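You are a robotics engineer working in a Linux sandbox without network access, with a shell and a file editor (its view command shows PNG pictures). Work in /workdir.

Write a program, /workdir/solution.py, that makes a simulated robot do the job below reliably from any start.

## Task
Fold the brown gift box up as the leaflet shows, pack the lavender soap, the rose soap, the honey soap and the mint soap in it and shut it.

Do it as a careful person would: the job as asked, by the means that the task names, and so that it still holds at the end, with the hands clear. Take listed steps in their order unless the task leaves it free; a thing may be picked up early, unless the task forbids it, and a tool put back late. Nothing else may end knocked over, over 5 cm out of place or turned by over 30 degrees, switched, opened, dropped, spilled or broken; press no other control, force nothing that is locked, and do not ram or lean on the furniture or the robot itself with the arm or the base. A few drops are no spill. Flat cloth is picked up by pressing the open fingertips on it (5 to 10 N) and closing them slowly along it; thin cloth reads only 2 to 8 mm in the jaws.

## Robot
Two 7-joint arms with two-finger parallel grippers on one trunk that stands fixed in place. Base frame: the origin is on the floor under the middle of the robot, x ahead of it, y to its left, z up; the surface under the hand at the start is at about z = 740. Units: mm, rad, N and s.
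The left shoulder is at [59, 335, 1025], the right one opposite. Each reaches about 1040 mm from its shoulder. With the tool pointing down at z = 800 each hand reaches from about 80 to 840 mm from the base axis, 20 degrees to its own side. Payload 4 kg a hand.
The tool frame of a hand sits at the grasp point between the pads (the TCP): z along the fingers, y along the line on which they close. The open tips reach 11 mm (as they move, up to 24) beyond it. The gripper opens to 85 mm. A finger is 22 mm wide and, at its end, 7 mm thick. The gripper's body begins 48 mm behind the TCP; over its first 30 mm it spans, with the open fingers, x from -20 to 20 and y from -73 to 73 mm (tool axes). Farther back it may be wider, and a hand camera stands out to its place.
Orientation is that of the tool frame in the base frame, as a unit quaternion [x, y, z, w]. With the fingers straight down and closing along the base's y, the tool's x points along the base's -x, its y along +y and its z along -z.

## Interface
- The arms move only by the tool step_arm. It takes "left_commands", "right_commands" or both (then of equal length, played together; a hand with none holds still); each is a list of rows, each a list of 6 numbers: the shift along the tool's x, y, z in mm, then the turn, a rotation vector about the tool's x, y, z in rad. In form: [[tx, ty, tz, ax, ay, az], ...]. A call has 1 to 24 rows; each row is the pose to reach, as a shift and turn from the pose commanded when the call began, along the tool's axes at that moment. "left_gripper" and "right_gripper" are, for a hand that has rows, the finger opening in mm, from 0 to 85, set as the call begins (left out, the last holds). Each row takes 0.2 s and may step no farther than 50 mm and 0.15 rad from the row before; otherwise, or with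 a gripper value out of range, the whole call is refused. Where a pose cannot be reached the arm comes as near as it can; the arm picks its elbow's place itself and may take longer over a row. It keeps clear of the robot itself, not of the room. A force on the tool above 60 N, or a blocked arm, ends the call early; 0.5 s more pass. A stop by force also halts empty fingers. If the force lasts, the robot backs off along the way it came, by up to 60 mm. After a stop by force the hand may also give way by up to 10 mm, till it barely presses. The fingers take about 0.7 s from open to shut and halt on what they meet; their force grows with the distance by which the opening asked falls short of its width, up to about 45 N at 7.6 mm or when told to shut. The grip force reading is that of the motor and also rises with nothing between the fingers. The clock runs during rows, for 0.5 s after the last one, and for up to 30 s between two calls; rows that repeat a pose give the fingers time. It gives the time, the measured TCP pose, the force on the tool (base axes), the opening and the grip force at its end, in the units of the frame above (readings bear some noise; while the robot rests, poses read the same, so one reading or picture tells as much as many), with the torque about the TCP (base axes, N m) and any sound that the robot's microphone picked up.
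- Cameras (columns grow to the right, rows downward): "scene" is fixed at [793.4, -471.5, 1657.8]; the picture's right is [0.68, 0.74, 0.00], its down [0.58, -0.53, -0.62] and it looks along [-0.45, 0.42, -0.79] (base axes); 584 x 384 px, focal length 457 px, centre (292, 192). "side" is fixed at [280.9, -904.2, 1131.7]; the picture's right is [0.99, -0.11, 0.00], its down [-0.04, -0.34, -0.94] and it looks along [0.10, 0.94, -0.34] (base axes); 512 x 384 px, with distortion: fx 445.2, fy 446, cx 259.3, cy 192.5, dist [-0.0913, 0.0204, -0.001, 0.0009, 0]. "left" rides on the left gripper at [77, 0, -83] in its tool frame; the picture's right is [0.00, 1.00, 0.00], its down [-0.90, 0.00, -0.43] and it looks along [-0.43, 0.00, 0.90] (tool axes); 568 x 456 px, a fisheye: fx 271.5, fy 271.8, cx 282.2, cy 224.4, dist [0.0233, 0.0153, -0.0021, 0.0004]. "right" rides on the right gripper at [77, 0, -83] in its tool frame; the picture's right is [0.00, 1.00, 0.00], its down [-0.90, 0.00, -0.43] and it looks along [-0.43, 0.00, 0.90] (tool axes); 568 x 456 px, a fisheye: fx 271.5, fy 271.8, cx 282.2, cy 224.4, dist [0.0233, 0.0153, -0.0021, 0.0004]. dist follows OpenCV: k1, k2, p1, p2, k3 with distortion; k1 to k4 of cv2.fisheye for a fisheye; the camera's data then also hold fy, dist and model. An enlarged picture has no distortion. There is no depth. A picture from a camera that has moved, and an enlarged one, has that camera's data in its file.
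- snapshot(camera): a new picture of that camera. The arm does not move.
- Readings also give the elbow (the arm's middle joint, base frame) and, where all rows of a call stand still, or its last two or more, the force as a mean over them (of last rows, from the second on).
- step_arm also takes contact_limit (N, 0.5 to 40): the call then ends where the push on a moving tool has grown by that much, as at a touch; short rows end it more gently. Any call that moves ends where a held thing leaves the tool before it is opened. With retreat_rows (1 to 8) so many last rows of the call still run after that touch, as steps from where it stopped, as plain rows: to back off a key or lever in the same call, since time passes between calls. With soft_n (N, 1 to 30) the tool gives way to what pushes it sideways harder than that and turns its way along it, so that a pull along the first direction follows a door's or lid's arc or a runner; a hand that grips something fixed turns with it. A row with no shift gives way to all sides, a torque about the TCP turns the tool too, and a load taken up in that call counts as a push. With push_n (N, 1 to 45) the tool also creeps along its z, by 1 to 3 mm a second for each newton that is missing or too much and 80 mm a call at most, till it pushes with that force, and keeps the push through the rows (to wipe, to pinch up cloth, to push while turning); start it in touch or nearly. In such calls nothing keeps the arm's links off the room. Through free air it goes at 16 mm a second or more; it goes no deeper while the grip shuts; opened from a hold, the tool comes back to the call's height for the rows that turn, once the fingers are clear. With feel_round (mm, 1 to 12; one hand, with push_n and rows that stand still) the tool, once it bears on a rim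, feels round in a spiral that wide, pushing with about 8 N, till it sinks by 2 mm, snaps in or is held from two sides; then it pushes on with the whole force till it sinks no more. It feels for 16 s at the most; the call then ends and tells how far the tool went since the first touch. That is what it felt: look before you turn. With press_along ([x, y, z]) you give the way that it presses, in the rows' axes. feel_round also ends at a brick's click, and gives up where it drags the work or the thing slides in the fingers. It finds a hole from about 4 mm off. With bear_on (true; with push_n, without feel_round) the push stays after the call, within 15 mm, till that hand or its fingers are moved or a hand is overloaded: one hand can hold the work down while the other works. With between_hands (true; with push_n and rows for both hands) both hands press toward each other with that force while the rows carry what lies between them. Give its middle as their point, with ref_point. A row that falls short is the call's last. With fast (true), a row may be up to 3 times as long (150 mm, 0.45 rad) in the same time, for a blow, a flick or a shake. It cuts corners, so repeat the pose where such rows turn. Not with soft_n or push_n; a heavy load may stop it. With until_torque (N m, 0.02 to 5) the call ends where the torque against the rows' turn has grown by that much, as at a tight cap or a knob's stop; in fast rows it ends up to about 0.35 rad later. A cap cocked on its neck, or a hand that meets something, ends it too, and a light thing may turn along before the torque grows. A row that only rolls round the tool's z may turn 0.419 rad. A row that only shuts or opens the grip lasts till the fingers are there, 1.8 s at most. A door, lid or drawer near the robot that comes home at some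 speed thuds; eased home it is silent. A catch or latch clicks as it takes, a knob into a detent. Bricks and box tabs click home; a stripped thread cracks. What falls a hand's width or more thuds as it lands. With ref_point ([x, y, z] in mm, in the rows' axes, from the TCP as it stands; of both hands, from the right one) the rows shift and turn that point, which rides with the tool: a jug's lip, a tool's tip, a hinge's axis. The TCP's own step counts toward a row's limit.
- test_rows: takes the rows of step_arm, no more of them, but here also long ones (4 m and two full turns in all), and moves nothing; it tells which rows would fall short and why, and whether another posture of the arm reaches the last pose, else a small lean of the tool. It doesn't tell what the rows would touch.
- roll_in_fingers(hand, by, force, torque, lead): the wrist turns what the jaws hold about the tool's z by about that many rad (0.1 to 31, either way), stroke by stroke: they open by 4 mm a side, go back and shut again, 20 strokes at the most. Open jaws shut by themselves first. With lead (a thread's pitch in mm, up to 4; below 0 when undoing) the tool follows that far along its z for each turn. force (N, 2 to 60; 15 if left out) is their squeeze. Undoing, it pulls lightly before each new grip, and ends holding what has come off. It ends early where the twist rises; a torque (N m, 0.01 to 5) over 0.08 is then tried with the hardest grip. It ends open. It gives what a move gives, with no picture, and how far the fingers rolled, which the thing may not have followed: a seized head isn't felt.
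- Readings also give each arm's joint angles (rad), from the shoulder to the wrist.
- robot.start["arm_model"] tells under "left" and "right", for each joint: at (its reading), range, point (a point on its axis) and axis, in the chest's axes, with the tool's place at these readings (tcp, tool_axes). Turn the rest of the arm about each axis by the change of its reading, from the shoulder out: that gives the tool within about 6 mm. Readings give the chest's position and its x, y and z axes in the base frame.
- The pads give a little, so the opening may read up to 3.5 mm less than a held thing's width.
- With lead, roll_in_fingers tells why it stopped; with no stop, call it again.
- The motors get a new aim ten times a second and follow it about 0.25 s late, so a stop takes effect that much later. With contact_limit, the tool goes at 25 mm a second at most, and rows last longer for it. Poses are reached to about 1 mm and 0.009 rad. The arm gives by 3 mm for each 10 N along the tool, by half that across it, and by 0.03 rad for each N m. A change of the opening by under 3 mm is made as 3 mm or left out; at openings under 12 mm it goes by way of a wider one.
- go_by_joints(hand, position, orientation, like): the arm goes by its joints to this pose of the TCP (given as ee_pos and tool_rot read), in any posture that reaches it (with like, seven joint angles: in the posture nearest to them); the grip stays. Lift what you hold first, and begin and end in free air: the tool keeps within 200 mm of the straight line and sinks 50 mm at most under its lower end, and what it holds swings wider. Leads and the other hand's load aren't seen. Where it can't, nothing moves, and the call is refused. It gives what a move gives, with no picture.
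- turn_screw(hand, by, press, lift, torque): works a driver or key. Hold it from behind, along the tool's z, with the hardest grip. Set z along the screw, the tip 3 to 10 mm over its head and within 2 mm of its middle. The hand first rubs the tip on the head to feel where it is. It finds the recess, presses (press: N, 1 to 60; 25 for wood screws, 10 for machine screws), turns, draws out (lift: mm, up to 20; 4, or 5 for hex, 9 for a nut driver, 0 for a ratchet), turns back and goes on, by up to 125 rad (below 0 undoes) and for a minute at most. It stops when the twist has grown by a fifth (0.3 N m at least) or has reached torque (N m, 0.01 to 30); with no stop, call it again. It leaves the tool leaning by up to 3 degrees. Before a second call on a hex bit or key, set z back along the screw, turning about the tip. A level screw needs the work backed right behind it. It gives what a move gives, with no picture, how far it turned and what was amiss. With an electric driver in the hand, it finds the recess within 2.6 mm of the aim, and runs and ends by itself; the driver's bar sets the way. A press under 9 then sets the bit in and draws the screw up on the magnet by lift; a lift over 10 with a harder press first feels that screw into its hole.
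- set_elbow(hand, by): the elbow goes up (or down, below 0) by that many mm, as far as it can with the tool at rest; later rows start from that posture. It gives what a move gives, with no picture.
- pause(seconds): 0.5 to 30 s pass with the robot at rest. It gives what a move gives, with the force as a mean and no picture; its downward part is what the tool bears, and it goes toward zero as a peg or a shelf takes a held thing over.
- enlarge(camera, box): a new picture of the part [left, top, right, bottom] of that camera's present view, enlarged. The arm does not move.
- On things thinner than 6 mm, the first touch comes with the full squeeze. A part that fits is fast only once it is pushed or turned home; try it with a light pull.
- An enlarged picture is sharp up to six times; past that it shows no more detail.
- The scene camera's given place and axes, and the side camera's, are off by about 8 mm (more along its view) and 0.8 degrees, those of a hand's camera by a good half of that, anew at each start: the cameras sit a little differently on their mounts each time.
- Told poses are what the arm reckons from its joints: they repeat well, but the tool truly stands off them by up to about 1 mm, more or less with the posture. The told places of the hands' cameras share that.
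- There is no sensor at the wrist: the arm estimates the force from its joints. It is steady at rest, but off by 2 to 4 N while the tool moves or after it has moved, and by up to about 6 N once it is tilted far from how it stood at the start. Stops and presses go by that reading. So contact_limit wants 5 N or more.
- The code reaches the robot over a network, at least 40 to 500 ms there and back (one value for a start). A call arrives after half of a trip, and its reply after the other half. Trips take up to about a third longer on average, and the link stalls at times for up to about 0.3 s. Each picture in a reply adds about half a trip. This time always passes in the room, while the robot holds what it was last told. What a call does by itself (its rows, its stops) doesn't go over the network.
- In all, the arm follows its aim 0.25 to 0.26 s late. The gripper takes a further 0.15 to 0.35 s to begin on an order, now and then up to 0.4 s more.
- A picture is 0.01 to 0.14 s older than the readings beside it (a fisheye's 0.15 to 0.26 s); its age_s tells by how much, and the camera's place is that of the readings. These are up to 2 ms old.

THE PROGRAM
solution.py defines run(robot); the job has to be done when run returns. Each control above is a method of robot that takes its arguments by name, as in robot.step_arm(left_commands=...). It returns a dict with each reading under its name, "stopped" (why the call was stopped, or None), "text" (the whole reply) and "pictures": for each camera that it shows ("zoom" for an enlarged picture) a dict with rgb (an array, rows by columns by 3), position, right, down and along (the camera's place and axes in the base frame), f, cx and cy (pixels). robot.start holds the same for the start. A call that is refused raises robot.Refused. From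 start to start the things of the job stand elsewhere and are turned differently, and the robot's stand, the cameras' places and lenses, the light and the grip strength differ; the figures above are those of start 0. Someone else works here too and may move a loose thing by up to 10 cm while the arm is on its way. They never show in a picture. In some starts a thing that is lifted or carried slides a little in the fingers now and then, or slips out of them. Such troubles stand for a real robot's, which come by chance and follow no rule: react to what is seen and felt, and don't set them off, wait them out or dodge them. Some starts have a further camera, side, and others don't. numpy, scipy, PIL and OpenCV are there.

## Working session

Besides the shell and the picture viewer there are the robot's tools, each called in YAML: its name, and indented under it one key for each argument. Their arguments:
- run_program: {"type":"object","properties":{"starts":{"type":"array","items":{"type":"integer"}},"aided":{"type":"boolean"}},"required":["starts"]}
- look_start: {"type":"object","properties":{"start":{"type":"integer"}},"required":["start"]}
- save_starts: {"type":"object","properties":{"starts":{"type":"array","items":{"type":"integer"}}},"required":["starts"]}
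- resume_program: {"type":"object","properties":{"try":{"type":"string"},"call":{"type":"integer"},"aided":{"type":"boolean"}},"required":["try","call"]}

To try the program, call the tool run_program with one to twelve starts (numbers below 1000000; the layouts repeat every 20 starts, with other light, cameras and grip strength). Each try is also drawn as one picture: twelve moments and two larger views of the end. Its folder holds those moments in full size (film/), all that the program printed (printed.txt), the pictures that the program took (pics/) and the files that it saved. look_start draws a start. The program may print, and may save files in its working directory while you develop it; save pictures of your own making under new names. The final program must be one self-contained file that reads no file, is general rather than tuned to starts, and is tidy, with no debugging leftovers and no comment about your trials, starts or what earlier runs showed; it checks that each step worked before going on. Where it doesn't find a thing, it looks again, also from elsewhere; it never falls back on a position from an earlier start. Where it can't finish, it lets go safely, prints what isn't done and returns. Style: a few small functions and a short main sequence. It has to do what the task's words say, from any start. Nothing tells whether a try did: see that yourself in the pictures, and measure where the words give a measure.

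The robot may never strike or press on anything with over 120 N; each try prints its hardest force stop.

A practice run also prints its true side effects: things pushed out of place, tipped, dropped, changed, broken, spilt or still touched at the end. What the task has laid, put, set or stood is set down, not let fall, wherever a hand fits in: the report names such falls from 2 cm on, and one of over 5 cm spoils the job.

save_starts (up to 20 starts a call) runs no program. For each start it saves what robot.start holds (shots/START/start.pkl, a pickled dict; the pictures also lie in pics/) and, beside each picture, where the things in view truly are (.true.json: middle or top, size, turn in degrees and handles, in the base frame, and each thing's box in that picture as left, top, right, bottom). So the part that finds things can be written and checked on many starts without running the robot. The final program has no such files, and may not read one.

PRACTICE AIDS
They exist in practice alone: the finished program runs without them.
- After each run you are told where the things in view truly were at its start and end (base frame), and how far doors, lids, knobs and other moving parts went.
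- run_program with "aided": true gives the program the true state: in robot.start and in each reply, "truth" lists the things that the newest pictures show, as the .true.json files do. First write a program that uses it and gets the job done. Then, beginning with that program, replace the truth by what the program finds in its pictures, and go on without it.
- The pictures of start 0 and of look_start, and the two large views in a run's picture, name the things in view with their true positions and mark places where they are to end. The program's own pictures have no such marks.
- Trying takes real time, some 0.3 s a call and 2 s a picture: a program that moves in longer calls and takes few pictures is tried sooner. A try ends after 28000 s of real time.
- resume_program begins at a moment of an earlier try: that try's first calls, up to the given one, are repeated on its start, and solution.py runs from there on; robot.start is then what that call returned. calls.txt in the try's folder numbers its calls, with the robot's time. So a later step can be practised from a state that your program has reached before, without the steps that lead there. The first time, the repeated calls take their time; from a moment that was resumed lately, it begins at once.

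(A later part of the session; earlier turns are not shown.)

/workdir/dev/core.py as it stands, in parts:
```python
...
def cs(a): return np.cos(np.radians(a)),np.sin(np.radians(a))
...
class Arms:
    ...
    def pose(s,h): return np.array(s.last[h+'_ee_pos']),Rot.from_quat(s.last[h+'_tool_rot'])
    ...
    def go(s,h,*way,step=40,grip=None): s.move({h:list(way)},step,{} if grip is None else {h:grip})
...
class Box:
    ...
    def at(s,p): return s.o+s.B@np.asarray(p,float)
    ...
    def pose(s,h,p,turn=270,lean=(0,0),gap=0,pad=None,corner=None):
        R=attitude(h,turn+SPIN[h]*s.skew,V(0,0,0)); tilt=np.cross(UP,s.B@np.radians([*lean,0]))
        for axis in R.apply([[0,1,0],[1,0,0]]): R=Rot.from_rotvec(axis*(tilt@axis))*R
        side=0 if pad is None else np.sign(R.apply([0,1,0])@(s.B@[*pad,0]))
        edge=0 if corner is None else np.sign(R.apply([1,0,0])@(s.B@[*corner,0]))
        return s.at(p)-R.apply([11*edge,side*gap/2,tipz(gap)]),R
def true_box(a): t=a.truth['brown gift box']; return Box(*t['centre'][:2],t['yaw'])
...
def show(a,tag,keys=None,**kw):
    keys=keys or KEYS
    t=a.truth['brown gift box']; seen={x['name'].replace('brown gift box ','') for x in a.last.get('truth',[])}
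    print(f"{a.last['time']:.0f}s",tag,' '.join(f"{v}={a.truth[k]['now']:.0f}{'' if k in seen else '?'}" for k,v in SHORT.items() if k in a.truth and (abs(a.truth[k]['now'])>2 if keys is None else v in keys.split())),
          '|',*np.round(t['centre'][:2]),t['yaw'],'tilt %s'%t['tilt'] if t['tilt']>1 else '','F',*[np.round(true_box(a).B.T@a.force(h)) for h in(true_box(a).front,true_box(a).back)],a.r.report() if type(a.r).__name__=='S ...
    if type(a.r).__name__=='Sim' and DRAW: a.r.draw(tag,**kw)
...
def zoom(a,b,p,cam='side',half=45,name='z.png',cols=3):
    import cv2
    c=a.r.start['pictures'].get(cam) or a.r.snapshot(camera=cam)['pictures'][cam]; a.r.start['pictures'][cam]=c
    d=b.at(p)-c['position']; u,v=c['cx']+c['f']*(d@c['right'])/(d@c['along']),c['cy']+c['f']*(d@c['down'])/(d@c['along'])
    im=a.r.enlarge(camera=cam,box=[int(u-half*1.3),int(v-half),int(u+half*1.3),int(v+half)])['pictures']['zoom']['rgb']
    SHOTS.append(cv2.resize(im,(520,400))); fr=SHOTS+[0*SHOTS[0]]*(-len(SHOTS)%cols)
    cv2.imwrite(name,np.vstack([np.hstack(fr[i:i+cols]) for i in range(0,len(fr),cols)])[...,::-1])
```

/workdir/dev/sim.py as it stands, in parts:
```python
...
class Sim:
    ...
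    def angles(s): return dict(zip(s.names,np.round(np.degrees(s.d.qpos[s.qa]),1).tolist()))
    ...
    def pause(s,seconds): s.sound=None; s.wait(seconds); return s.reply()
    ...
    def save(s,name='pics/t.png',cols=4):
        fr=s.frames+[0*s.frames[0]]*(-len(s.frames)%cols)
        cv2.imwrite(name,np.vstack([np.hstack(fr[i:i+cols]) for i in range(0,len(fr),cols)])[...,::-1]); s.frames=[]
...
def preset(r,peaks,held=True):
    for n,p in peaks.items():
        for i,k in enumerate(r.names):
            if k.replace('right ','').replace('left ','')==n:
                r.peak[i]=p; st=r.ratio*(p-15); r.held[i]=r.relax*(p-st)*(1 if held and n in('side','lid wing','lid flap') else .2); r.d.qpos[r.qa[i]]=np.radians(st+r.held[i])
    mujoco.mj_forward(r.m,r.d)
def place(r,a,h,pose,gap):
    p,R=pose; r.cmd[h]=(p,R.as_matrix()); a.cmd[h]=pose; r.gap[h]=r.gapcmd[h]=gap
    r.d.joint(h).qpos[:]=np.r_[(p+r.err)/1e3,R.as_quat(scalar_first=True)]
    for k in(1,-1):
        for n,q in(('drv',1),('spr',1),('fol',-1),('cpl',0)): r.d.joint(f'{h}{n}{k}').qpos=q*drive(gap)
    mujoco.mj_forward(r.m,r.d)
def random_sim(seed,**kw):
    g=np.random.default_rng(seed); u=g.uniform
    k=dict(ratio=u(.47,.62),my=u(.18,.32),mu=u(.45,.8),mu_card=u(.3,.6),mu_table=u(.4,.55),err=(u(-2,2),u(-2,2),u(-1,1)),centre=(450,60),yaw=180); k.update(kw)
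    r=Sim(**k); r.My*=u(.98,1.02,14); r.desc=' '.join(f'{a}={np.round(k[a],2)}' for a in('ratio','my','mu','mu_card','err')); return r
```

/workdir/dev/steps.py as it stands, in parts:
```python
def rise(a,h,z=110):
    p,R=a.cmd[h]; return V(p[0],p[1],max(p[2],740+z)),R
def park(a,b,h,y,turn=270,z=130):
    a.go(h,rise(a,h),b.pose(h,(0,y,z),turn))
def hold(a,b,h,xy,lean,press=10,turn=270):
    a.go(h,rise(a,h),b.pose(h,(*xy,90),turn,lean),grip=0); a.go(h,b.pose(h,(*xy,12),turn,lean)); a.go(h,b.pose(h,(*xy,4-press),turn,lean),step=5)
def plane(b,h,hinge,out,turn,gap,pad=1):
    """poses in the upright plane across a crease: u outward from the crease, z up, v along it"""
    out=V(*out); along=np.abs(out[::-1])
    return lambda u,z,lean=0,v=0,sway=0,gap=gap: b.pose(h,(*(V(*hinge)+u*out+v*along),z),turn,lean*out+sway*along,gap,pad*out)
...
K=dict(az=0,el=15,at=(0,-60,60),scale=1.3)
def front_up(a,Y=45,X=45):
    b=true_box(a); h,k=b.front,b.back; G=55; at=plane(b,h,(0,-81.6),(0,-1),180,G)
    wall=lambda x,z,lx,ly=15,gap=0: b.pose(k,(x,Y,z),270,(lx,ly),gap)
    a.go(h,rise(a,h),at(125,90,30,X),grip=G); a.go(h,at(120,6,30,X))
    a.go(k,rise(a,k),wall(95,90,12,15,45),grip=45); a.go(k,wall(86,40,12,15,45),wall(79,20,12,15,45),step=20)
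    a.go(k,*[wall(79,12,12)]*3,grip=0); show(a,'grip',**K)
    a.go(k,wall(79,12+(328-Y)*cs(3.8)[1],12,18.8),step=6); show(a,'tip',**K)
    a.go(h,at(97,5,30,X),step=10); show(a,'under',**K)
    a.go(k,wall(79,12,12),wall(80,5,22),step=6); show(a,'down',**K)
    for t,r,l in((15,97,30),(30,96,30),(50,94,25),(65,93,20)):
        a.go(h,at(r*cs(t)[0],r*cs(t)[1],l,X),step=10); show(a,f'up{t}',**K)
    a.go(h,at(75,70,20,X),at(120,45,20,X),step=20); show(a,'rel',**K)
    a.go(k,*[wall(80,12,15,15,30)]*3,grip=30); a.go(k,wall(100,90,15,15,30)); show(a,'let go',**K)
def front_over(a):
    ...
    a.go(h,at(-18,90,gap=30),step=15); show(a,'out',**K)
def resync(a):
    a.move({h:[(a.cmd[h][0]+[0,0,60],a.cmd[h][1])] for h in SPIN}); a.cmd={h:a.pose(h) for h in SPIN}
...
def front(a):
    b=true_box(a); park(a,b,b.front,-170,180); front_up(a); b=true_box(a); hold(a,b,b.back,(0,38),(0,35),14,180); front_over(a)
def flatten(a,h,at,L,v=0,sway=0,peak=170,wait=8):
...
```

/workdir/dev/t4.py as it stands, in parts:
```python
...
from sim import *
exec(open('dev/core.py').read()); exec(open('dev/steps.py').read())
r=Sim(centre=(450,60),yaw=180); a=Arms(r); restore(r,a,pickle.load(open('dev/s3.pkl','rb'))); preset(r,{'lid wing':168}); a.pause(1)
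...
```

View /workdir/pics/t.png

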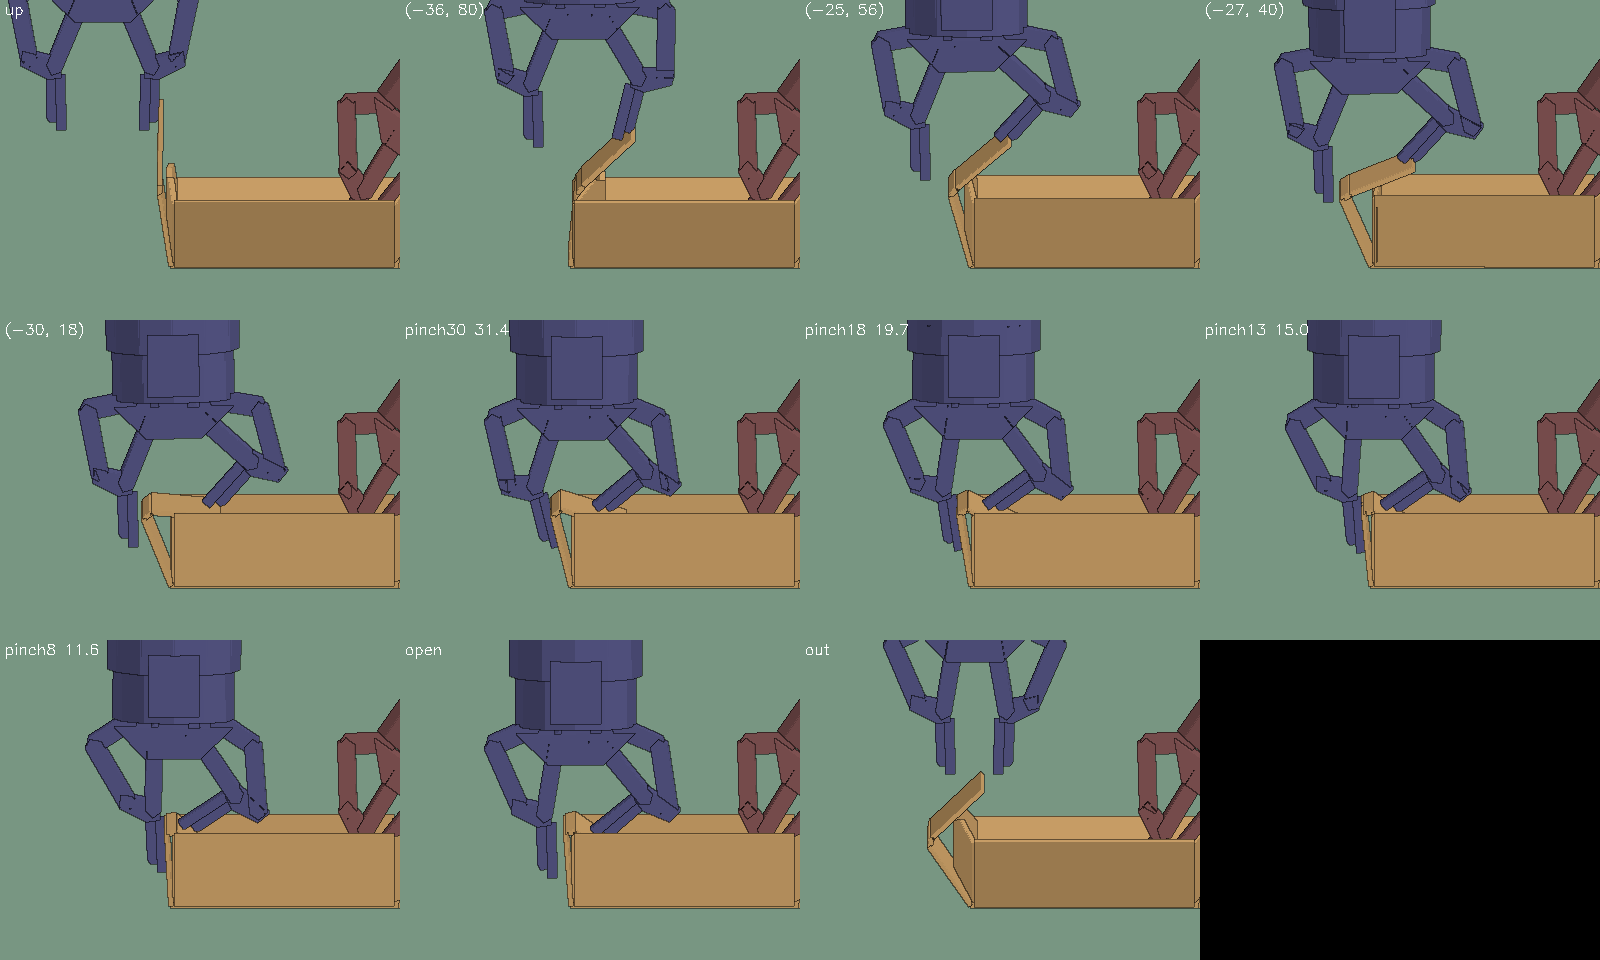

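```bash
cd /workdir && python - <<'E'
s=open('dev/steps.py').read()
a=s.index('def front_up('); b=s.index('def resync(')
s=s[:a]+'''def front_roll(a,Y=45,X=0):
    b=true_box(a); h,k=b.front,b.back; at=plane(b,h,(0,-81.6),(0,-1),180,0)
    wall=lambda x,z,lx,ly=28,gap=0: b.pose(k,(x,Y,z),270,(lx,ly),gap)
    a.go(h,rise(a,h),at(130,90,35,X),grip=0); a.go(h,at(125,7,35,X))
    a.go(k,rise(a,k),wall(95,90,14,28,45),grip=45); a.go(k,wall(88,40,14,28,45),wall(81,22,14,28,45),step=20)
    a.go(k,*[wall(80,16,14)]*3,grip=0); show(a,'grip',**K)
    a.go(k,wall(80,16+(328-Y)*cs(4.8)[1],14,32.8),step=6); show(a,'tip',**K)
    a.go(h,at(103,6,35,X),step=10); show(a,'under',**K)
    a.go(k,wall(80,16,14),wall(81,7,20),step=6); show(a,'down',**K)
    a.go(h,*[at(r*cs(t)[0],r*cs(t)[1],l,X) for t,r,l in((15,102,35),(30,100,35),(50,97,28),(68,94,15))],step=10); show(a,'up',**K)
    a.go(k,wall(76.5,7,0),step=6); show(a,'square',**K)
    for seg in ROLL:
        a.go(h,*[at(u,z,0,X) for u,z in seg],step=6); show(a,str(seg[-1]),**K)
    a.pause(WAIT)
    a.go(h,at(-40,54,0,X),at(-28,76,0,X),at(0,95,0,X),at(40,100,0,X),step=10); show(a,'back',**K)
ROLL=[[(12,89),(-10,83)],[(-33,75),(-40,54)],[(-44,36)],[(-41,27)]]; WAIT=8
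def front_latch(a,G=42):
    b=true_box(a); h=b.front; at=plane(b,h,(0,-81.6),(0,-1),180,G)
    a.go(h,at(110,100,35),grip=G); a.go(h,at(105,42,35))
    for seg in [[(45,38,35),(22,40,35)],[(1.5,44,35)],[(1.5,42,20),(1.5,38,5)],[(1.5,28,0),(1.5,14,0)]]:
        a.go(h,*[at(*p) for p in seg],step=6); show(a,str(seg[-1]),**K)
    for g in(30,18,8):
        a.go(h,*[at(max(1.5,-3.4+g/2) if g<20 else 1.5,14,gap=g)]*2,grip=g); show(a,f'pinch{g} {a.last[h+"_finger_gap"]:.1f}',**K)
    a.go(h,*[at(12,14,gap=30)]*3,grip=30); show(a,'open',**K)
    a.go(h,at(12,90,gap=30),step=15); show(a,'out',**K)
'''+s[b:]
s=s.replace("front_up(a); b=true_box(a); hold(a,b,b.back,(0,38),(0,35),14,180); front_over(a)","front_roll(a); front_latch(a)")
open('dev/steps.py','w').write(s)
E
cat > dev/t2.py <<'E'
import time,pickle
from sim import *
exec(open('dev/core.py').read()); exec(open('dev/steps.py').read())
r=Sim(centre=(450,60),yaw=180,my=.3); a=Arms(r); b=true_box(a); preset(r,{'side':120,'front ear':138,'back ear':138})
place(r,a,b.back,b.pose(b.back,(0,100,120)),0); place(r,a,b.front,b.pose(b.front,(0,-170,130),180),0); a.pause(.5)
KEYS='Rs Ls Rfe Lfe fw top in'; K=dict(az=180,el=12,at=(0,-60,70),scale=1.2)
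front(a); r.save(cols=5)
E
time python dev/t2.py | cut -c1-250 | sed 's/|.*F//'
```

```text
9s grip Rs=75 Ls=69 Rfe=70 Lfe=70 fw=-0 top=-0 in=0  [ 0. -0.  0.] [-0. -0.  2.] touch {'right:pad>right side': 23, 'right:link>right back ear': 7} clear 99 
10s tip Rs=71 Ls=69 Rfe=70 Lfe=70 fw=-0 top=-0 in=-0  [-0. -0.  0.] [-0. -0. -0.] touch {'right:pad>right side': 30, 'right:link>right back ear': 7} clear 99 
11s under Rs=72 Ls=69 Rfe=70 Lfe=70 fw=-0 top=-0 in=-0  [-0. -0. -0.] [-0. -0. -0.] touch {'right:pad>right side': 30, 'right:link>right back ear': 6} clear 99 
13s down Rs=72 Ls=69 Rfe=70 Lfe=70 fw=8 top=4 in=4  [-0. -2. -1.] [ 1.  1. 28.] touch {'right:pad>right side': 30, 'right:link>right back ear': 6, 'left:back>inner wall': 3} clear 99 
17s up Rs=69 Ls=67 Rfe=82 Lfe=81 fw=70 top=5 in=5  [-0. -2. -0.] [ 0.  1. 24.] touch {'right:pad>right side': 26, 'right:link>right back ear': 5, 'left:back>inner wall': 3} clear 99 
18s square Rs=88 Ls=67 Rfe=88 Lfe=81 fw=70 top=5 in=4  [-0. -2. -1.] [-0.  1. 26.] touch {'right:pad>right side': 25, 'right:link>right back ear': 5, 'left:back>inner wall': 2} clear 99 
20s (-10, 83) Rs=89 Ls=68 Rfe=90 Lfe=95 fw=90 top=14 in=12  [-1. -6.  3.] [-1.  1. 23.] touch {'right:pad>right side': 29, 'right:link>right back ear': 5, 'left:back>inner wall': 6} clear 73 
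23s (-40, 54) Rs=89 Ls=87 Rfe=90 Lfe=109 fw=90 top=80 in=9  [ 0. -1.  5.] [-2.  1. 21.] touch {'right:pad>right side': 29, 'right:link>right back ear': 5, 'left:back>inner wall': 7, 'left:pad>inner wall': 7} clear 50 
24s (-44, 36) Rs=90 Ls=90 Rfe=90 Lfe=90 fw=90 top=99 in=18  [0. 0. 9.] [-2.  1. 19.] touch {'right:pad>right side': 41, 'right:link>right back ear': 5, 'left:pad>inner wall': 10} clear 48 
25s (-41, 27) Rs=90 Ls=90 Rfe=90 Lfe=90 fw=90 top=98 in=36  [0. 2. 5.] [-2.  1. 18.] touch {'right:pad>right side': 42, 'right:link>right back ear': 5, 'left:pad>inner wall': 8} clear 49 
37s back Rs=88 Ls=69 Rfe=87 Lfe=77 fw=50 top=56 in=16  [-0.  0. -0.] [-0. -0. 11.] touch {'right:pad>right side': 28, 'right:link>right back ear': 6, 'left:pad>inner wall': 5} clear 50 
43s (22, 40, 35) Rs=88 Ls=70 Rfe=89 Lfe=102 fw=75 top=65 in=18  [-0. -2.  2.] [-0. -0.  9.] touch {'right:pad>right side': 28, 'right:link>right back ear': 6, 'left:pad>inner wall': 2} clear 99 
44s (1.5, 44, 35) Rs=88 Ls=73 Rfe=89 Lfe=108 fw=86 top=58 in=17  [-0. -4.  1.] [-0.  1.  8.] touch {'right:pad>right side': 28, 'right:link>right back ear': 5, 'left:pad>inner wall': 2, 'left:pad>front wall': 4} clear 99 
46s (1.5, 38, 5) Rs=88 Ls=79 Rfe=89 Lfe=104 fw=85 top=62 in=19  [-0. -4.  2.] [-0.  2.  8.] touch {'right:pad>right side': 28, 'right:link>right back ear': 6, 'left:pad>front wall': 5, 'left:pad>inner wall': 3, 'left:back>inner w
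47s (1.5, 14, 0) Rs=88 Ls=88 Rfe=90 Lfe=90 fw=87 top=85 in=28  [ 0. -1.  4.] [-0.  2.  7.] touch {'right:pad>right side': 31, 'right:link>right back ear': 5, 'left:pad>front wall': 4, 'left:pad>inner wall': 3, 'left:back>inner wa
48s pinch30 30.1 Rs=89 Ls=89 Rfe=90 Lfe=90 fw=87 top=89 in=29  [ 0. -0.  3.] [-0.  3.  7.] touch {'right:pad>right side': 29, 'left:pad>front wall': 7, 'left:pad>inner wall': 3, 'right:link>right back ear': 4} clear 50 
49s pinch18 18.8 Rs=89 Ls=89 Rfe=90 Lfe=90 fw=88 top=93 in=36  [1. 4. 5.] [-1. -1.  6.] touch {'right:pad>right side': 34, 'right:link>right back ear': 3, 'left:pad>front wall': 5, 'left:pad>inner wall': 6} clear 57 
50s pinch8 12.3 Rs=89 Ls=90 Rfe=90 Lfe=90 fw=88 top=95 in=52  [1. 1. 5.] [-1. -1.  6.] touch {'right:pad>right side': 24, 'right:link>right back ear': 3, 'left:pad>front wall': 14, 'left:pad>inner wall': 9} clear 64 
51s open Rs=89 Ls=89 Rfe=90 Lfe=90 fw=87 top=85 in=42  [0. 2. 5.] [-1. -1.  6.] touch {'right:pad>right side': 23, 'right:link>right back ear': 5, 'left:pad>front wall': 7, 'left:pad>inner wall': 7} clear 64 
53s out Rs=88 Ls=69 Rfe=87 Lfe=81 fw=50 top=57 in=28  [ 0. -0.  0.] [-0.  0.  6.] touch {'right:pad>right side': 28, 'right:link>right back ear': 6, 'left:pad>inner wall': 3, 'left:pad>front wall': 3, 'left:back>inner wall': 1} c
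real	0m19.398s
user	0m19.383s
sys	0m0.130s
```

View /workdir/pics/t.png

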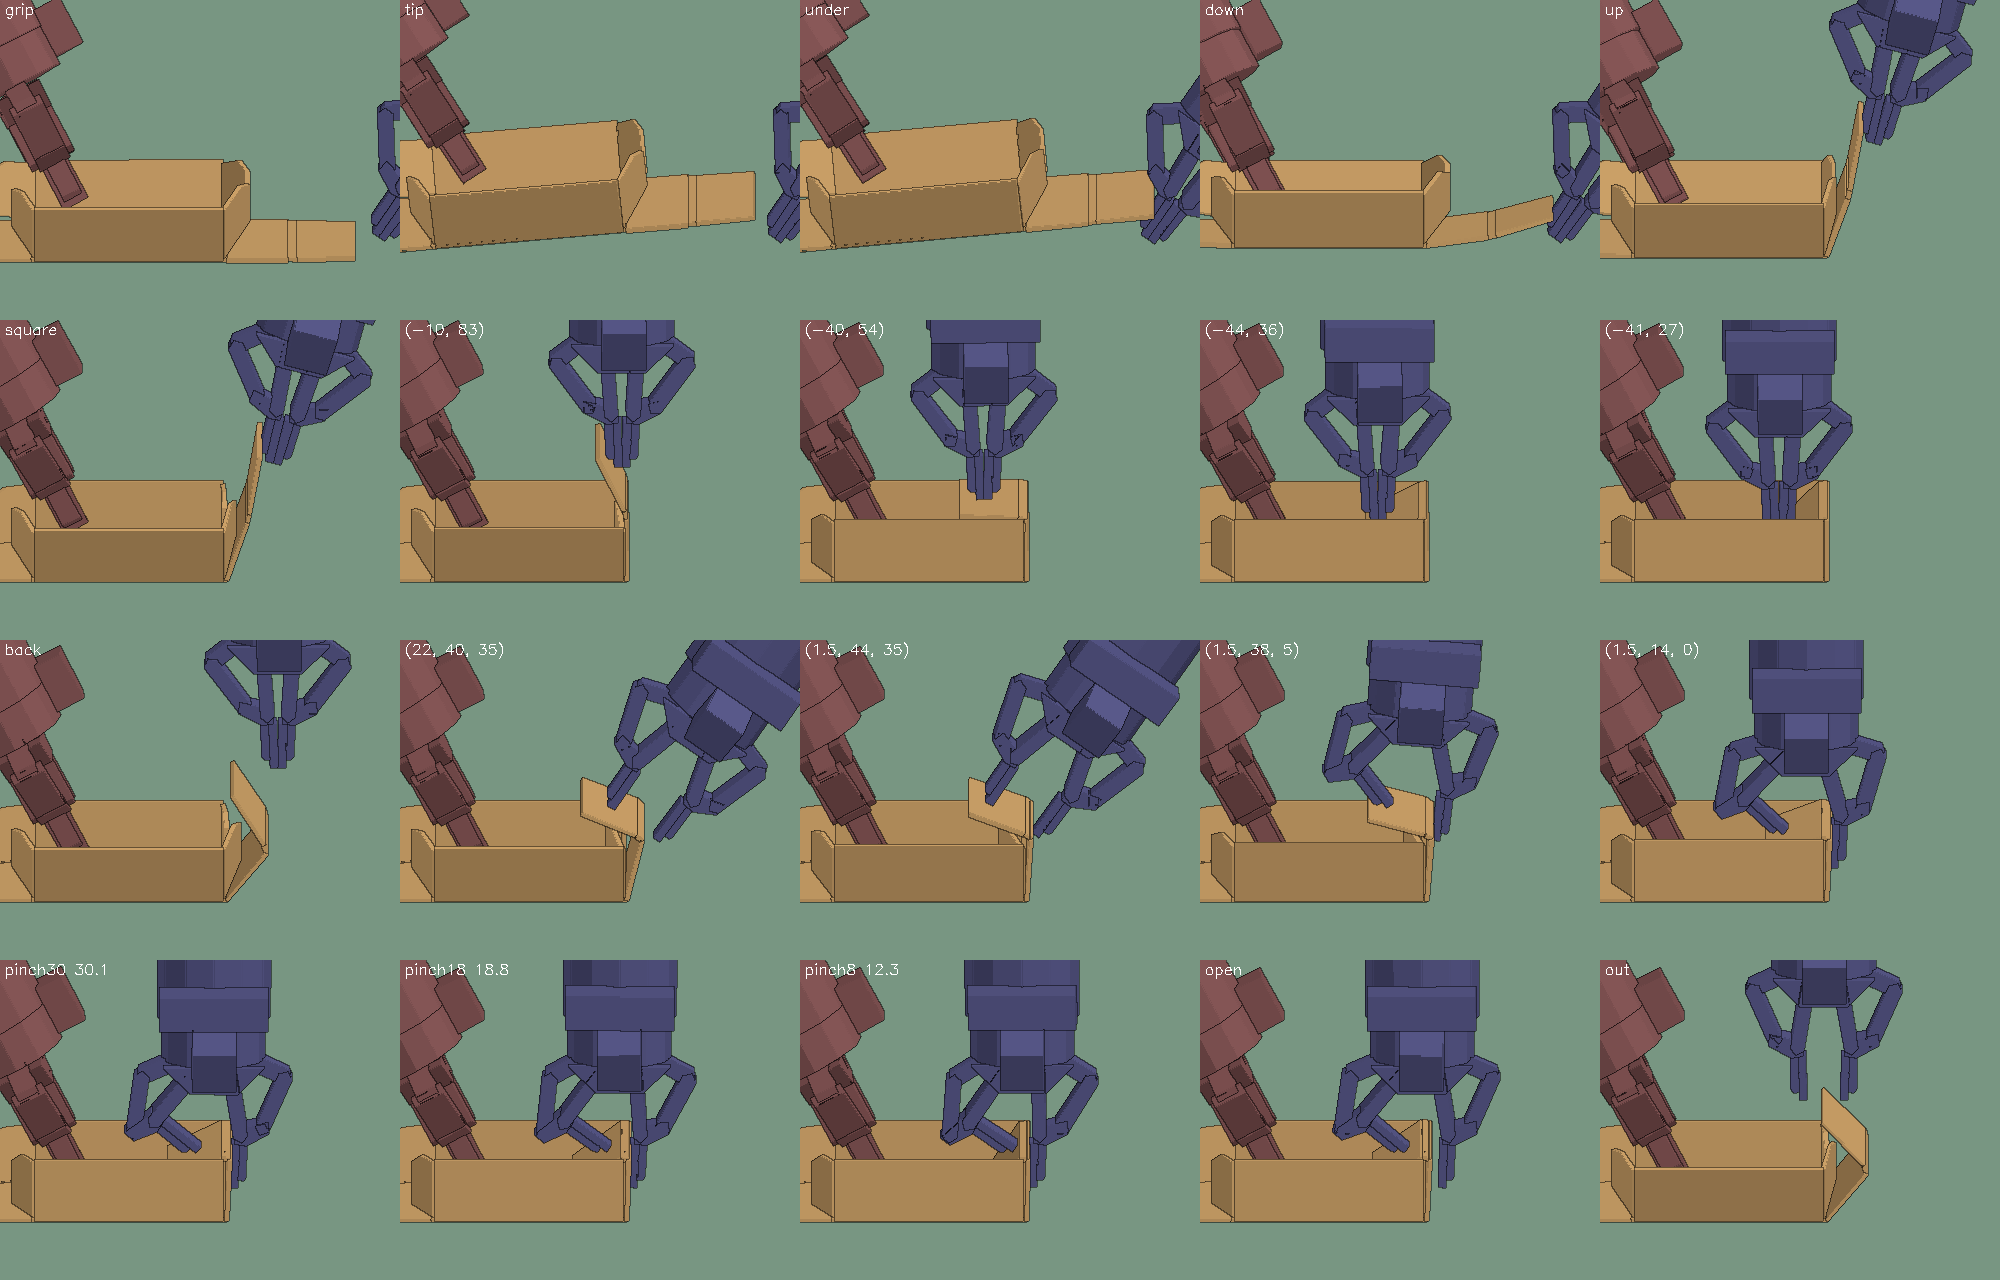

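```bash
cd /workdir && python - <<'E'
s=open('dev/steps.py').read()
a=s.index('def front_roll('); b=s.index('def resync(')
s=s[:a]+'''def front_roll(a,Y=35,X=0):
    b=true_box(a); h,k=b.front,b.back; at=plane(b,h,(0,-81.6),(0,-1),270,0)
    wall=lambda x,z,lx,ly=28,gap=0: b.pose(k,(x,Y,z),270,(lx,ly),gap)
    a.go(h,rise(a,h),at(130,90,35,X),grip=0); a.go(h,at(127,9,35,X))
    a.go(k,rise(a,k),wall(95,90,14,28,45),grip=45); a.go(k,wall(88,45,14,28,45),wall(82,26,14,28,45),step=20)
    a.go(k,*[wall(81.5,22,14)]*3,grip=0); show(a,'grip',**K)
    a.go(k,wall(81.5,22+(328-Y)*cs(4.8)[1],14,32.8),step=6); show(a,'tip',**K)
    a.go(h,at(103,8,35,X),step=10); show(a,'under',**K)
    a.go(k,wall(81.5,22,14),wall(83,14,20),step=6); show(a,'down',**K)
    a.go(h,*[at(r*cs(t)[0],r*cs(t)[1],l,X) for t,r,l in((15,101,35),(30,99,35),(50,96,28),(68,94,15))],step=10); show(a,'up',**K)
    a.go(k,wall(76.5,14,0),step=6); show(a,'square',**K)
    for seg in ROLL:
        a.go(h,*[at(u,z,0,X) for u,z in seg],step=6); show(a,str(seg[-1]),**K)
    a.go(h,at(-30,20,0,X),at(-30,90,0,X),step=10); show(a,'back',**K)
ROLL=[[(10,92),(-12,86)],[(-30,75),(-36,54)],[(-46,36)],[(-44,27)],[(-37,19)],[(-27,15)],[(-21,15)],[(-15,15)]]
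'''+s[b:]
s=s.replace("park(a,b,b.front,-170,180); front_roll(a); front_latch(a)","park(a,b,b.front,-170); front_roll(a)")
open('dev/steps.py','w').write(s)
E
sed -i 's/(0,-170,130),180)/(0,-170,130),270)/' dev/t2.py
time python dev/t2.py | sed 's/|.*F//'| cut -c1-250 
```

```text
9s grip Rs=75 Ls=69 Rfe=70 Lfe=70 fw=0 top=-0 in=-0  [-0. -0.  0.] [ 0. -0.  1.] touch {'right:pad>right side': 23} clear 99 
10s tip Rs=71 Ls=69 Rfe=70 Lfe=70 fw=-0 top=-0 in=-0  [-0. -0.  0.] [ 0.  0. -0.] touch {'right:pad>right side': 24} clear 99 
11s under Rs=71 Ls=69 Rfe=70 Lfe=70 fw=0 top=0 in=0  [-0. -0. -0.] [ 0.  0. -0.] touch {'right:pad>right side': 22, 'left:pad>inner wall': 0} clear 99 
13s down Rs=72 Ls=69 Rfe=70 Lfe=70 fw=7 top=4 in=4  [-0. -2. -1.] [ 2.  2. 23.] touch {'right:pad>right side': 32, 'left:pad>inner wall': 4} clear 99 
16s up Rs=69 Ls=67 Rfe=81 Lfe=80 fw=69 top=5 in=4  [-0. -2. -0.] [ 1.  2. 20.] touch {'right:pad>right side': 27, 'left:pad>inner wall': 4} clear 99 
18s square Rs=89 Ls=67 Rfe=88 Lfe=81 fw=70 top=5 in=4  [-0. -2. -1.] [ 0.  2. 23.] touch {'right:pad>right side': 27, 'left:pad>inner wall': 2} clear 99 
20s (-12, 86) Rs=89 Ls=68 Rfe=90 Lfe=96 fw=90 top=18 in=11  [-0. -6.  3.] [-0.  2. 21.] touch {'right:pad>right side': 28, 'left:pad>inner wall': 8} clear 68 
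23s (-36, 54) Rs=89 Ls=87 Rfe=90 Lfe=113 fw=90 top=80 in=9  [ 0. -2.  5.] [-1.  2. 18.] touch {'right:pad>right side': 29, 'left:pad>inner wall': 7} clear 44 
24s (-46, 36) Rs=90 Ls=90 Rfe=90 Lfe=90 fw=90 top=99 in=20  [0. 1. 9.] [-1.  2. 17.] touch {'right:pad>right side': 42, 'left:pad>inner wall': 12} clear 39 
25s (-44, 27) Rs=90 Ls=90 Rfe=90 Lfe=90 fw=90 top=98 in=36  [0. 2. 6.] [-1.  2. 16.] touch {'right:pad>right side': 41, 'left:pad>inner wall': 8} clear 39 
26s (-37, 19) Rs=90 Ls=90 Rfe=90 Lfe=90 fw=90 top=98 in=52  [0. 3. 4.] [-1.  1. 15.] touch {'right:pad>right side': 25, 'left:pad>inner wall': 6} clear 39 
27s (-27, 15) Rs=90 Ls=90 Rfe=90 Lfe=90 fw=90 top=98 in=68  [0. 4. 3.] [-1.  1. 14.] touch {'right:pad>right side': 22, 'left:pad>inner wall': 4} clear 40 
28s (-21, 15) Rs=90 Ls=90 Rfe=90 Lfe=90 fw=89 top=98 in=74  [1. 5. 1.] [-1. -1. 14.] touch {'right:pad>right side': 23, 'left:pad>inner wall': 5} clear 42 
29s (-15, 15) Rs=91 Ls=90 Rfe=90 Lfe=90 fw=89 top=98 in=79  [2. 7. 0.] [-1. -3. 13.] touch {'right:pad>right side': 24, 'left:pad>inner wall': 5, 'left:fol>inner wall': 2} clear 44 
31s back Rs=89 Ls=69 Rfe=87 Lfe=76 fw=50 top=55 in=39  [ 0. -0. -0.] [ 2. -3. 11.] touch {'right:pad>right side': 24, 'left:pad>inner wall': 5, 'left:fol>inner wall': 1} clear 41 
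real	0m9.367s
user	0m9.495s
sys	0m0.078s
```

```bash
cd /workdir && python - <<'E'
s=open('dev/steps.py').read()
s=s.replace("a.go(h,*[at(u,z,0,X) for u,z in seg],step=6)","a.go(h,*[at(u,z,l,X) for u,z,l in seg],step=6)")
s=s.replace("ROLL=[[(10,92),(-12,86)],[(-30,75),(-36,54)],[(-46,36)],[(-44,27)],[(-37,19)],[(-27,15)],[(-21,15)],[(-15,15)]]","ROLL=[[(10,92,0),(-12,86,0)],[(-30,75,0),(-36,54,0)],[(-46,36,0)],[(-44,27,0),(-37,19,0)],[(-27,16,-3)],[(-18,16,-5)],[(-10,16,-5)]]")
open('dev/steps.py','w').write(s)
E
cat > dev/t3.py <<'E'
import sys,multiprocessing as mp
from sim import *
exec(open('dev/core.py').read()); exec(open('dev/steps.py').read())
def trial(seed):
    global show
    r=random_sim(seed,my=np.random.default_rng(seed).uniform(.18,.4)); a=Arms(r); b=true_box(a); preset(r,{'side':125,'front ear':138,'back ear':138})
    place(r,a,b.back,b.pose(b.back,(0,100,120)),0); place(r,a,b.front,b.pose(b.front,(0,-170,130),270),0); a.pause(.5)
    log=[]
    def show(a,tag,**k):
        q=r.angles()
        if tag[0]=='(' or tag=='up': log.append('%2.0f/%3.0f/%2.0f/%2.0f/%2.0f'%tuple(q[k] for k in('left side','left front ear','front wall','wall top','inner wall')))
    front_roll(a)
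    F=max([v for k,v in r.touch.items() if k.startswith(b.front)])
    return f"{seed} {'OK ' if r.locked else 'BAD'} F{F:3} "+' | '.join(log[:4]+log[-1:])+f" clr {r.clear:.0f} "+('' if r.locked else r.desc)
with mp.Pool(2) as p:
    for l in p.imap(trial,range(int(sys.argv[1]))): print(l)
E
time python dev/t3.py 20
cat dev/core.py dev/steps.py - > solution.py <<'E'
def run(robot):
    global KEYS
    a=Arms(robot); a.pause(.5); resync(a); b=true_box(a)
    KEYS='Rs Ls Rfe Lfe fw top in'
    front(a); zoom(a,b,(0,-70,40),'scene',40)
E
```

```text
   NOTE ['sound: click'] None
   NOTE ['sound: click'] None
   NOTE ['sound: click'] None
   NOTE ['sound: click'] None
   NOTE ['sound: click'] None
   NOTE ['sound: click'] None
   NOTE ['sound: click'] None
   NOTE ['sound: click'] None
   NOTE ['sound: click'] None
   NOTE ['sound: click'] None
   NOTE ['sound: click'] None
   NOTE ['sound: click'] None
   NOTE ['sound: click'] None
   NOTE ['sound: click'] None
   NOTE ['sound: click'] None
   NOTE ['sound: click'] None
0 OK  F 12 72/ 82/69/ 5/ 4 | 74/ 94/90/17/12 | 87/ 97/90/80/ 8 | 90/ 90/90/100/18 | 89/ 90/89/90/90 clr 39 
1 BAD F  3 72/ 70/ 0/-0/ 0 | 72/ 70/ 0/-0/ 0 | 72/ 70/ 0/-0/ 0 | 72/ 70/ 0/-0/ 0 | 72/ 70/ 0/-0/ 0 clr 41 ratio=0.55 my=0.29 mu=0.5 mu_card=0.58 err=[-0.3  1.3 -0.2]
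2 OK  F 19 66/ 81/70/ 5/ 4 | 68/ 97/90/24/10 | 88/ 98/90/82/ 8 | 90/ 90/90/99/21 | 89/ 90/89/91/90 clr 39 
3 BAD F 65 62/ 79/70/ 5/ 4 | 65/ 98/90/22/11 | 87/119/90/82/ 8 | 92/119/91/90/ 6 | 92/115/87/95/ 4 clr 40 ratio=0.48 my=0.2 mu=0.73 mu_card=0.47 err=[-0.3 -0.1 -0.7]
4 OK  F 21 77/ 84/68/ 5/ 4 | 78/ 92/90/15/12 | 88/ 97/90/81/ 8 | 90/ 90/90/100/19 | 89/ 90/89/91/90 clr 39 
5 OK  F 15 75/ 83/69/ 5/ 4 | 76/ 93/90/16/12 | 88/ 98/90/81/ 8 | 90/ 90/90/100/21 | 89/ 90/89/90/90 clr 38 
6 BAD F  3 73/ 70/ 0/-0/ 0 | 73/ 70/ 0/-0/ 0 | 73/ 70/ 0/-0/ 0 | 73/ 70/ 0/-0/ 0 | 73/ 70/ 0/-0/ 0 clr 41 ratio=0.55 my=0.3 mu=0.58 mu_card=0.41 err=[ 0.5  0.7 -0.3]
7 OK  F 11 72/ 82/70/ 5/ 4 | 74/ 95/90/21/10 | 87/ 99/90/80/ 9 | 90/ 90/90/100/16 | 89/ 90/89/90/90 clr 38 
8 BAD F  4 70/ 67/ 0/-0/ 0 | 70/ 67/ 0/-0/ 0 | 70/ 67/ 0/-0/ 0 | 70/ 67/ 0/-0/ 0 | 70/ 67/ 0/-0/ 0 clr 41 ratio=0.52 my=0.25 mu=0.56 mu_card=0.54 err=[-0.4 -0.2 -0.2]
9 OK  F 23 75/ 83/68/ 5/ 4 | 76/ 92/90/14/12 | 87/103/90/79/ 9 | 92/101/90/92/14 | 89/ 90/89/90/90 clr 40 
10 OK  F 18 77/ 84/68/ 4/ 4 | 78/ 92/90/14/12 | 87/ 97/90/79/ 9 | 90/ 90/90/100/16 | 89/ 90/89/91/90 clr 39 
11 OK  F 16 64/ 80/71/ 5/ 4 | 67/ 98/90/25/10 | 88/ 97/90/82/ 8 | 90/ 90/90/99/21 | 89/ 90/89/91/90 clr 39 
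12 OK  F 26 66/ 80/69/ 5/ 4 | 68/ 96/90/20/11 | 88/106/90/82/ 8 | 90/ 90/90/98/24 | 89/ 90/89/91/90 clr 39 
13 OK  F 15 76/ 83/69/ 5/ 4 | 77/ 93/90/17/12 | 88/ 97/90/82/ 8 | 90/ 90/90/100/20 | 89/ 90/89/90/90 clr 40 
14 OK  F 35 74/ 83/68/ 5/ 4 | 76/ 93/90/15/12 | 87/104/90/80/ 9 | 92/103/90/92/13 | 89/ 90/89/91/90 clr 40 
15 OK  F 19 73/ 82/69/ 4/ 4 | 75/ 94/90/16/12 | 88/ 97/90/81/ 9 | 90/ 90/90/100/20 | 89/ 90/89/91/90 clr 39 
16 OK  F 18 71/ 81/68/ 5/ 4 | 72/ 94/90/15/12 | 87/107/90/79/ 9 | 90/ 90/90/100/19 | 89/ 90/89/91/90 clr 39 
17 OK  F 13 75/ 83/69/ 5/ 4 | 76/ 93/90/18/11 | 87/ 99/90/80/ 8 | 90/ 90/90/100/16 | 89/ 90/89/90/90 clr 39 
18 OK  F 16 68/ 81/69/ 5/ 4 | 70/ 96/90/20/11 | 88/ 98/90/81/ 9 | 90/ 90/90/99/20 | 89/ 90/89/91/90 clr 39 
19 OK  F 16 69/ 81/68/ 5/ 4 | 70/ 95/90/16/12 | 87/ 98/90/81/ 9 | 90/ 90/90/99/21 | 89/ 90/89/91/90 clr 39 
real	1m1.052s
user	1m58.439s
sys	0m0.095s
```

resume_program:
  try: "021_start0"
  call: 66
  aided: true

```text
start 0: the program ran to its end; ended at 186 s after 23 calls; force stops 1, the hardest at 61 N; side effects: gift box right side is still touched; picture: runs/025_start0/film.png
truly, at the start (base frame, mm): brown gift box middle [520.0, 71.0, 741.0], turned 173.0 degrees; lavender soap middle [348.0, 447.0, 749.0], turned -146.0 degrees; brown gift box inside top [520.0, 69.0, 743.0], turned 173.0 degrees; rose soap middle [494.0, 432.0, 749.0], turned -138.0 degrees; honey soap middle [382.0, -273.0, 749.0], turned -62.0 degrees; mint soap middle [422.0, -401.0, 749.0], turned 173.0 degrees; brown gift box lid middle [496.0, -137.0, 741.0], turned to 0.0 degrees (shut 90.0, open 0.0); brown gift box left lid wing middle [586.0, -151.0, 741.0], turned to 0.0 degrees (shut 90.0, open 0.0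); brown gift box back wall middle [507.0, -35.0, 741.0], turned to -0.0 degrees (shut 90.0, open 0.0); brown gift box left back ear middle [609.0, -47.0, 741.0], turned to 0.0 degrees (shut 90.0, open 0.0); brown gift box lid flap middle [484.0, -233.0, 741.0], turned to 0.0 degrees (shut 90.0, open 0.0); brown gift box right lid wing middle [404.0, -129.0, 741.0], turned to 0.0 degrees (shut 90.0, open 0.0); brown gift box inner wall middle [539.0, 235.0, 741.0], turned to 0.0 degrees (shut 90.0, open 0.0); brown gift box wall top middle [535.0, 206.0, 741.0], turned to -0.0 degrees (shut 90.0, open 0.0); brown gift box right back ear middle [406.0, -23.0, 741.0], turned to 0.0 degrees (shut 90.0, open 0.0); brown gift box front wall middle [532.0, 178.0, 741.0], turned to -0.0 degrees (shut 90.0, open 0.0)
truly, at the end (base frame, mm): brown gift box middle [461.0, 104.0, 742.0], turned 176.0 degrees; lavender soap middle [348.0, 447.0, 749.0], turned -146.0 degrees; brown gift box inside top [461.0, 102.0, 743.0], turned 176.0 degrees; rose soap middle [494.0, 432.0, 749.0], turned -138.0 degrees; honey soap middle [382.0, -273.0, 749.0], turned -62.0 degrees; mint soap middle [422.0, -401.0, 749.0], turned 173.0 degrees; brown gift box right side middle [384.0, 109.0, 767.0], turned to 89.5 degrees (shut 90.0, open 0.0); brown gift box right back ear middle [406.0, 22.0, 767.0], turned to 74.5 degrees (shut 90.0, open 0.0); brown gift box inner wall middle [467.0, 197.0, 804.0], turned to 32.9 degrees (shut 90.0, open 0.0); brown gift box wall top middle [469.0, 217.0, 784.0], turned to 54.0 degrees (shut 90.0, open 0.0); brown gift box right front ear middle [419.0, 187.0, 767.0], turned to 86.8 degrees (shut 90.0, open 0.0); brown gift box front wall middle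 [468.0, 201.0, 761.0], turned to 50.3 degrees (shut 90.0, open 0.0); brown gift box left front ear middle [520.0, 184.0, 772.0], turned to 78.1 degrees (shut 90.0, open 0.0); brown gift box back wall middle [453.0, -3.0, 742.0], turned to -0.0 degrees (shut 90.0, open 0.0); brown gift box left side middle [542.0, 98.0, 767.0], turned to 78.8 degrees (shut 90.0, open 0.0); brown gift box left back ear middle [509.0, 13.0, 772.0], turned to 73.0 degrees (shut 90.0, open 0.0)
truly, parts that move: brown gift box lid turns from 90 (shut) to 0 (open) degrees: 0 at the start, 0 to 0 on the way, -0 at the end; brown gift box left lid wing turns from 90 (shut) to 0 (open) degrees: 0 at the start, 0 to 0 on the way, 0 at the end; brown gift box back wall turns from 90 (shut) to 0 (open) degrees: -0 at the start, -0 to 1.1 on the way, -0 at the end; brown gift box left back ear turns from 90 (shut) to 0 (open) degrees: 0 at the start, 0 to 73.1 on the way, 73 at the end; brown gift box lid flap turns from 90 (shut) to 0 (open) degrees: 0 at the start, 0 to 0 on the way, 0 at the end; brown gift box right lid wing turns from 90 (shut) to 0 (open) degrees: 0 at the start, 0 to 0.1 on the way, 0.1 at the end; brown gift box inner wall turns from 90 (shut) to 0 (open) degrees: 0 at the start, 0 to 64.1 on the way, 32.9 at the end; brown gift box wall top turns from 90 (shut) to 0 (open) degrees: -0 at the start, -0 to 97.1 on the way, 54 at the end
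160s grip Rs=76 Ls=69? Rfe=71 Lfe=72 fw=0 top=-0 in=-0 | 458.0 103.0 176.0  F [1. 0. 1.] [ 0. -1.  3.] 
162s tip Rs=73 Ls=69? Rfe=71 Lfe=72 fw=0 top=-0 in=-0 | 458.0 106.0 177.0 tilt 6 F [1. 0. 1.] [-1. -2. -1.] 
163s under Rs=73 Ls=69? Rfe=71 Lfe=72 fw=0 top=-0 in=-0 | 458.0 106.0 177.0 tilt 6 F [ 1. -0.  2.] [-1. -2. -1.] 
165s down Rs=72 Ls=69? Rfe=71 Lfe=72 fw=9 top=5 in=4 | 460.0 103.0 176.0 tilt 2 F [ 1. -1.  2.] [ 0.  2. 17.] 
169s up Rs=70 Ls=69? Rfe=82 Lfe=81 fw=70 top=7 in=6 | 460.0 103.0 176.0  F [ 1. -1.  2.] [-1. -0. 15.] 
170s square Rs=90 Ls=69 Rfe=88 Lfe=81 fw=71 top=6 in=6 | 460.0 103.0 176.0  F [ 0. -1.  2.] [ 1.  2. 19.] 
173s (-12, 86, 0) Rs=90 Ls=69 Rfe=90 Lfe=98 fw=91 top=23 in=13 | 460.0 103.0 176.0  F [-3. -5.  2.] [ 1.  1. 19.] 
175s (-36, 54, 0) Rs=90 Ls=86 Rfe=90 Lfe=114 fw=91 top=75 in=13 | 460.0 103.0 176.0  F [-1. -4.  6.] [ 1.  1. 18.] 
176s (-46, 36, 0) Rs=90 Ls=92 Rfe=91 Lfe=111 fw=91 top=87 in=12 | 460.0 103.0 176.0  F [  2. -10.  30.] [ 0.  1. 16.] 
   NOTE ['stops so far: 1, the hardest at 61 N', 'stopped in row 4 (left hand): the force on the tool passed its limit at 61 N (the readings are from after the stop); the commanded pose is now the measured one'] stopped in row 4 (left hand): the force on the tool passed its limit at 61 N (the readings are from after the stop); the commanded pose is now the measured one
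178s (-37, 19, 0) Rs=90 Ls=91 Rfe=90 Lfe=101 fw=90 top=88 in=14 | 461.0 103.0 176.0  F [-1. -3.  5.] [-0. -0. -2.] 
   NOTE ['stops so far: 1, the hardest at 61 N'] None
180s (-27, 16, -3) Rs=90 Ls=90 Rfe=90 Lfe=90 fw=90 top=97 in=61 | 461.0 105.0 176.0  F [-0.  3.  6.] [-1. -4. -2.] 
   NOTE ['stops so far: 1, the hardest at 61 N'] None
181s (-18, 16, -5) Rs=90 Ls=90 Rfe=90 Lfe=90 fw=89 top=96 in=64 | 461.0 109.0 177.0  F [2. 9. 7.] [-4. -9. -2.] 
   NOTE ['stops so far: 1, the hardest at 61 N'] None
182s (-10, 16, -5) Rs=90 Ls=90 Rfe=90 Lfe=90 fw=89 top=96 in=64 | 461.0 113.0 178.0  F [ 4. 15.  7.] [ -5. -17.  -6.] 
   NOTE ['stops so far: 1, the hardest at 61 N'] None
185s back Rs=90 Ls=79 Rfe=87 Lfe=78 fw=50 top=54 in=33 | 461.0 104.0 176.0  F [-0. -1.  3.] [-0. -1.  2.]
```

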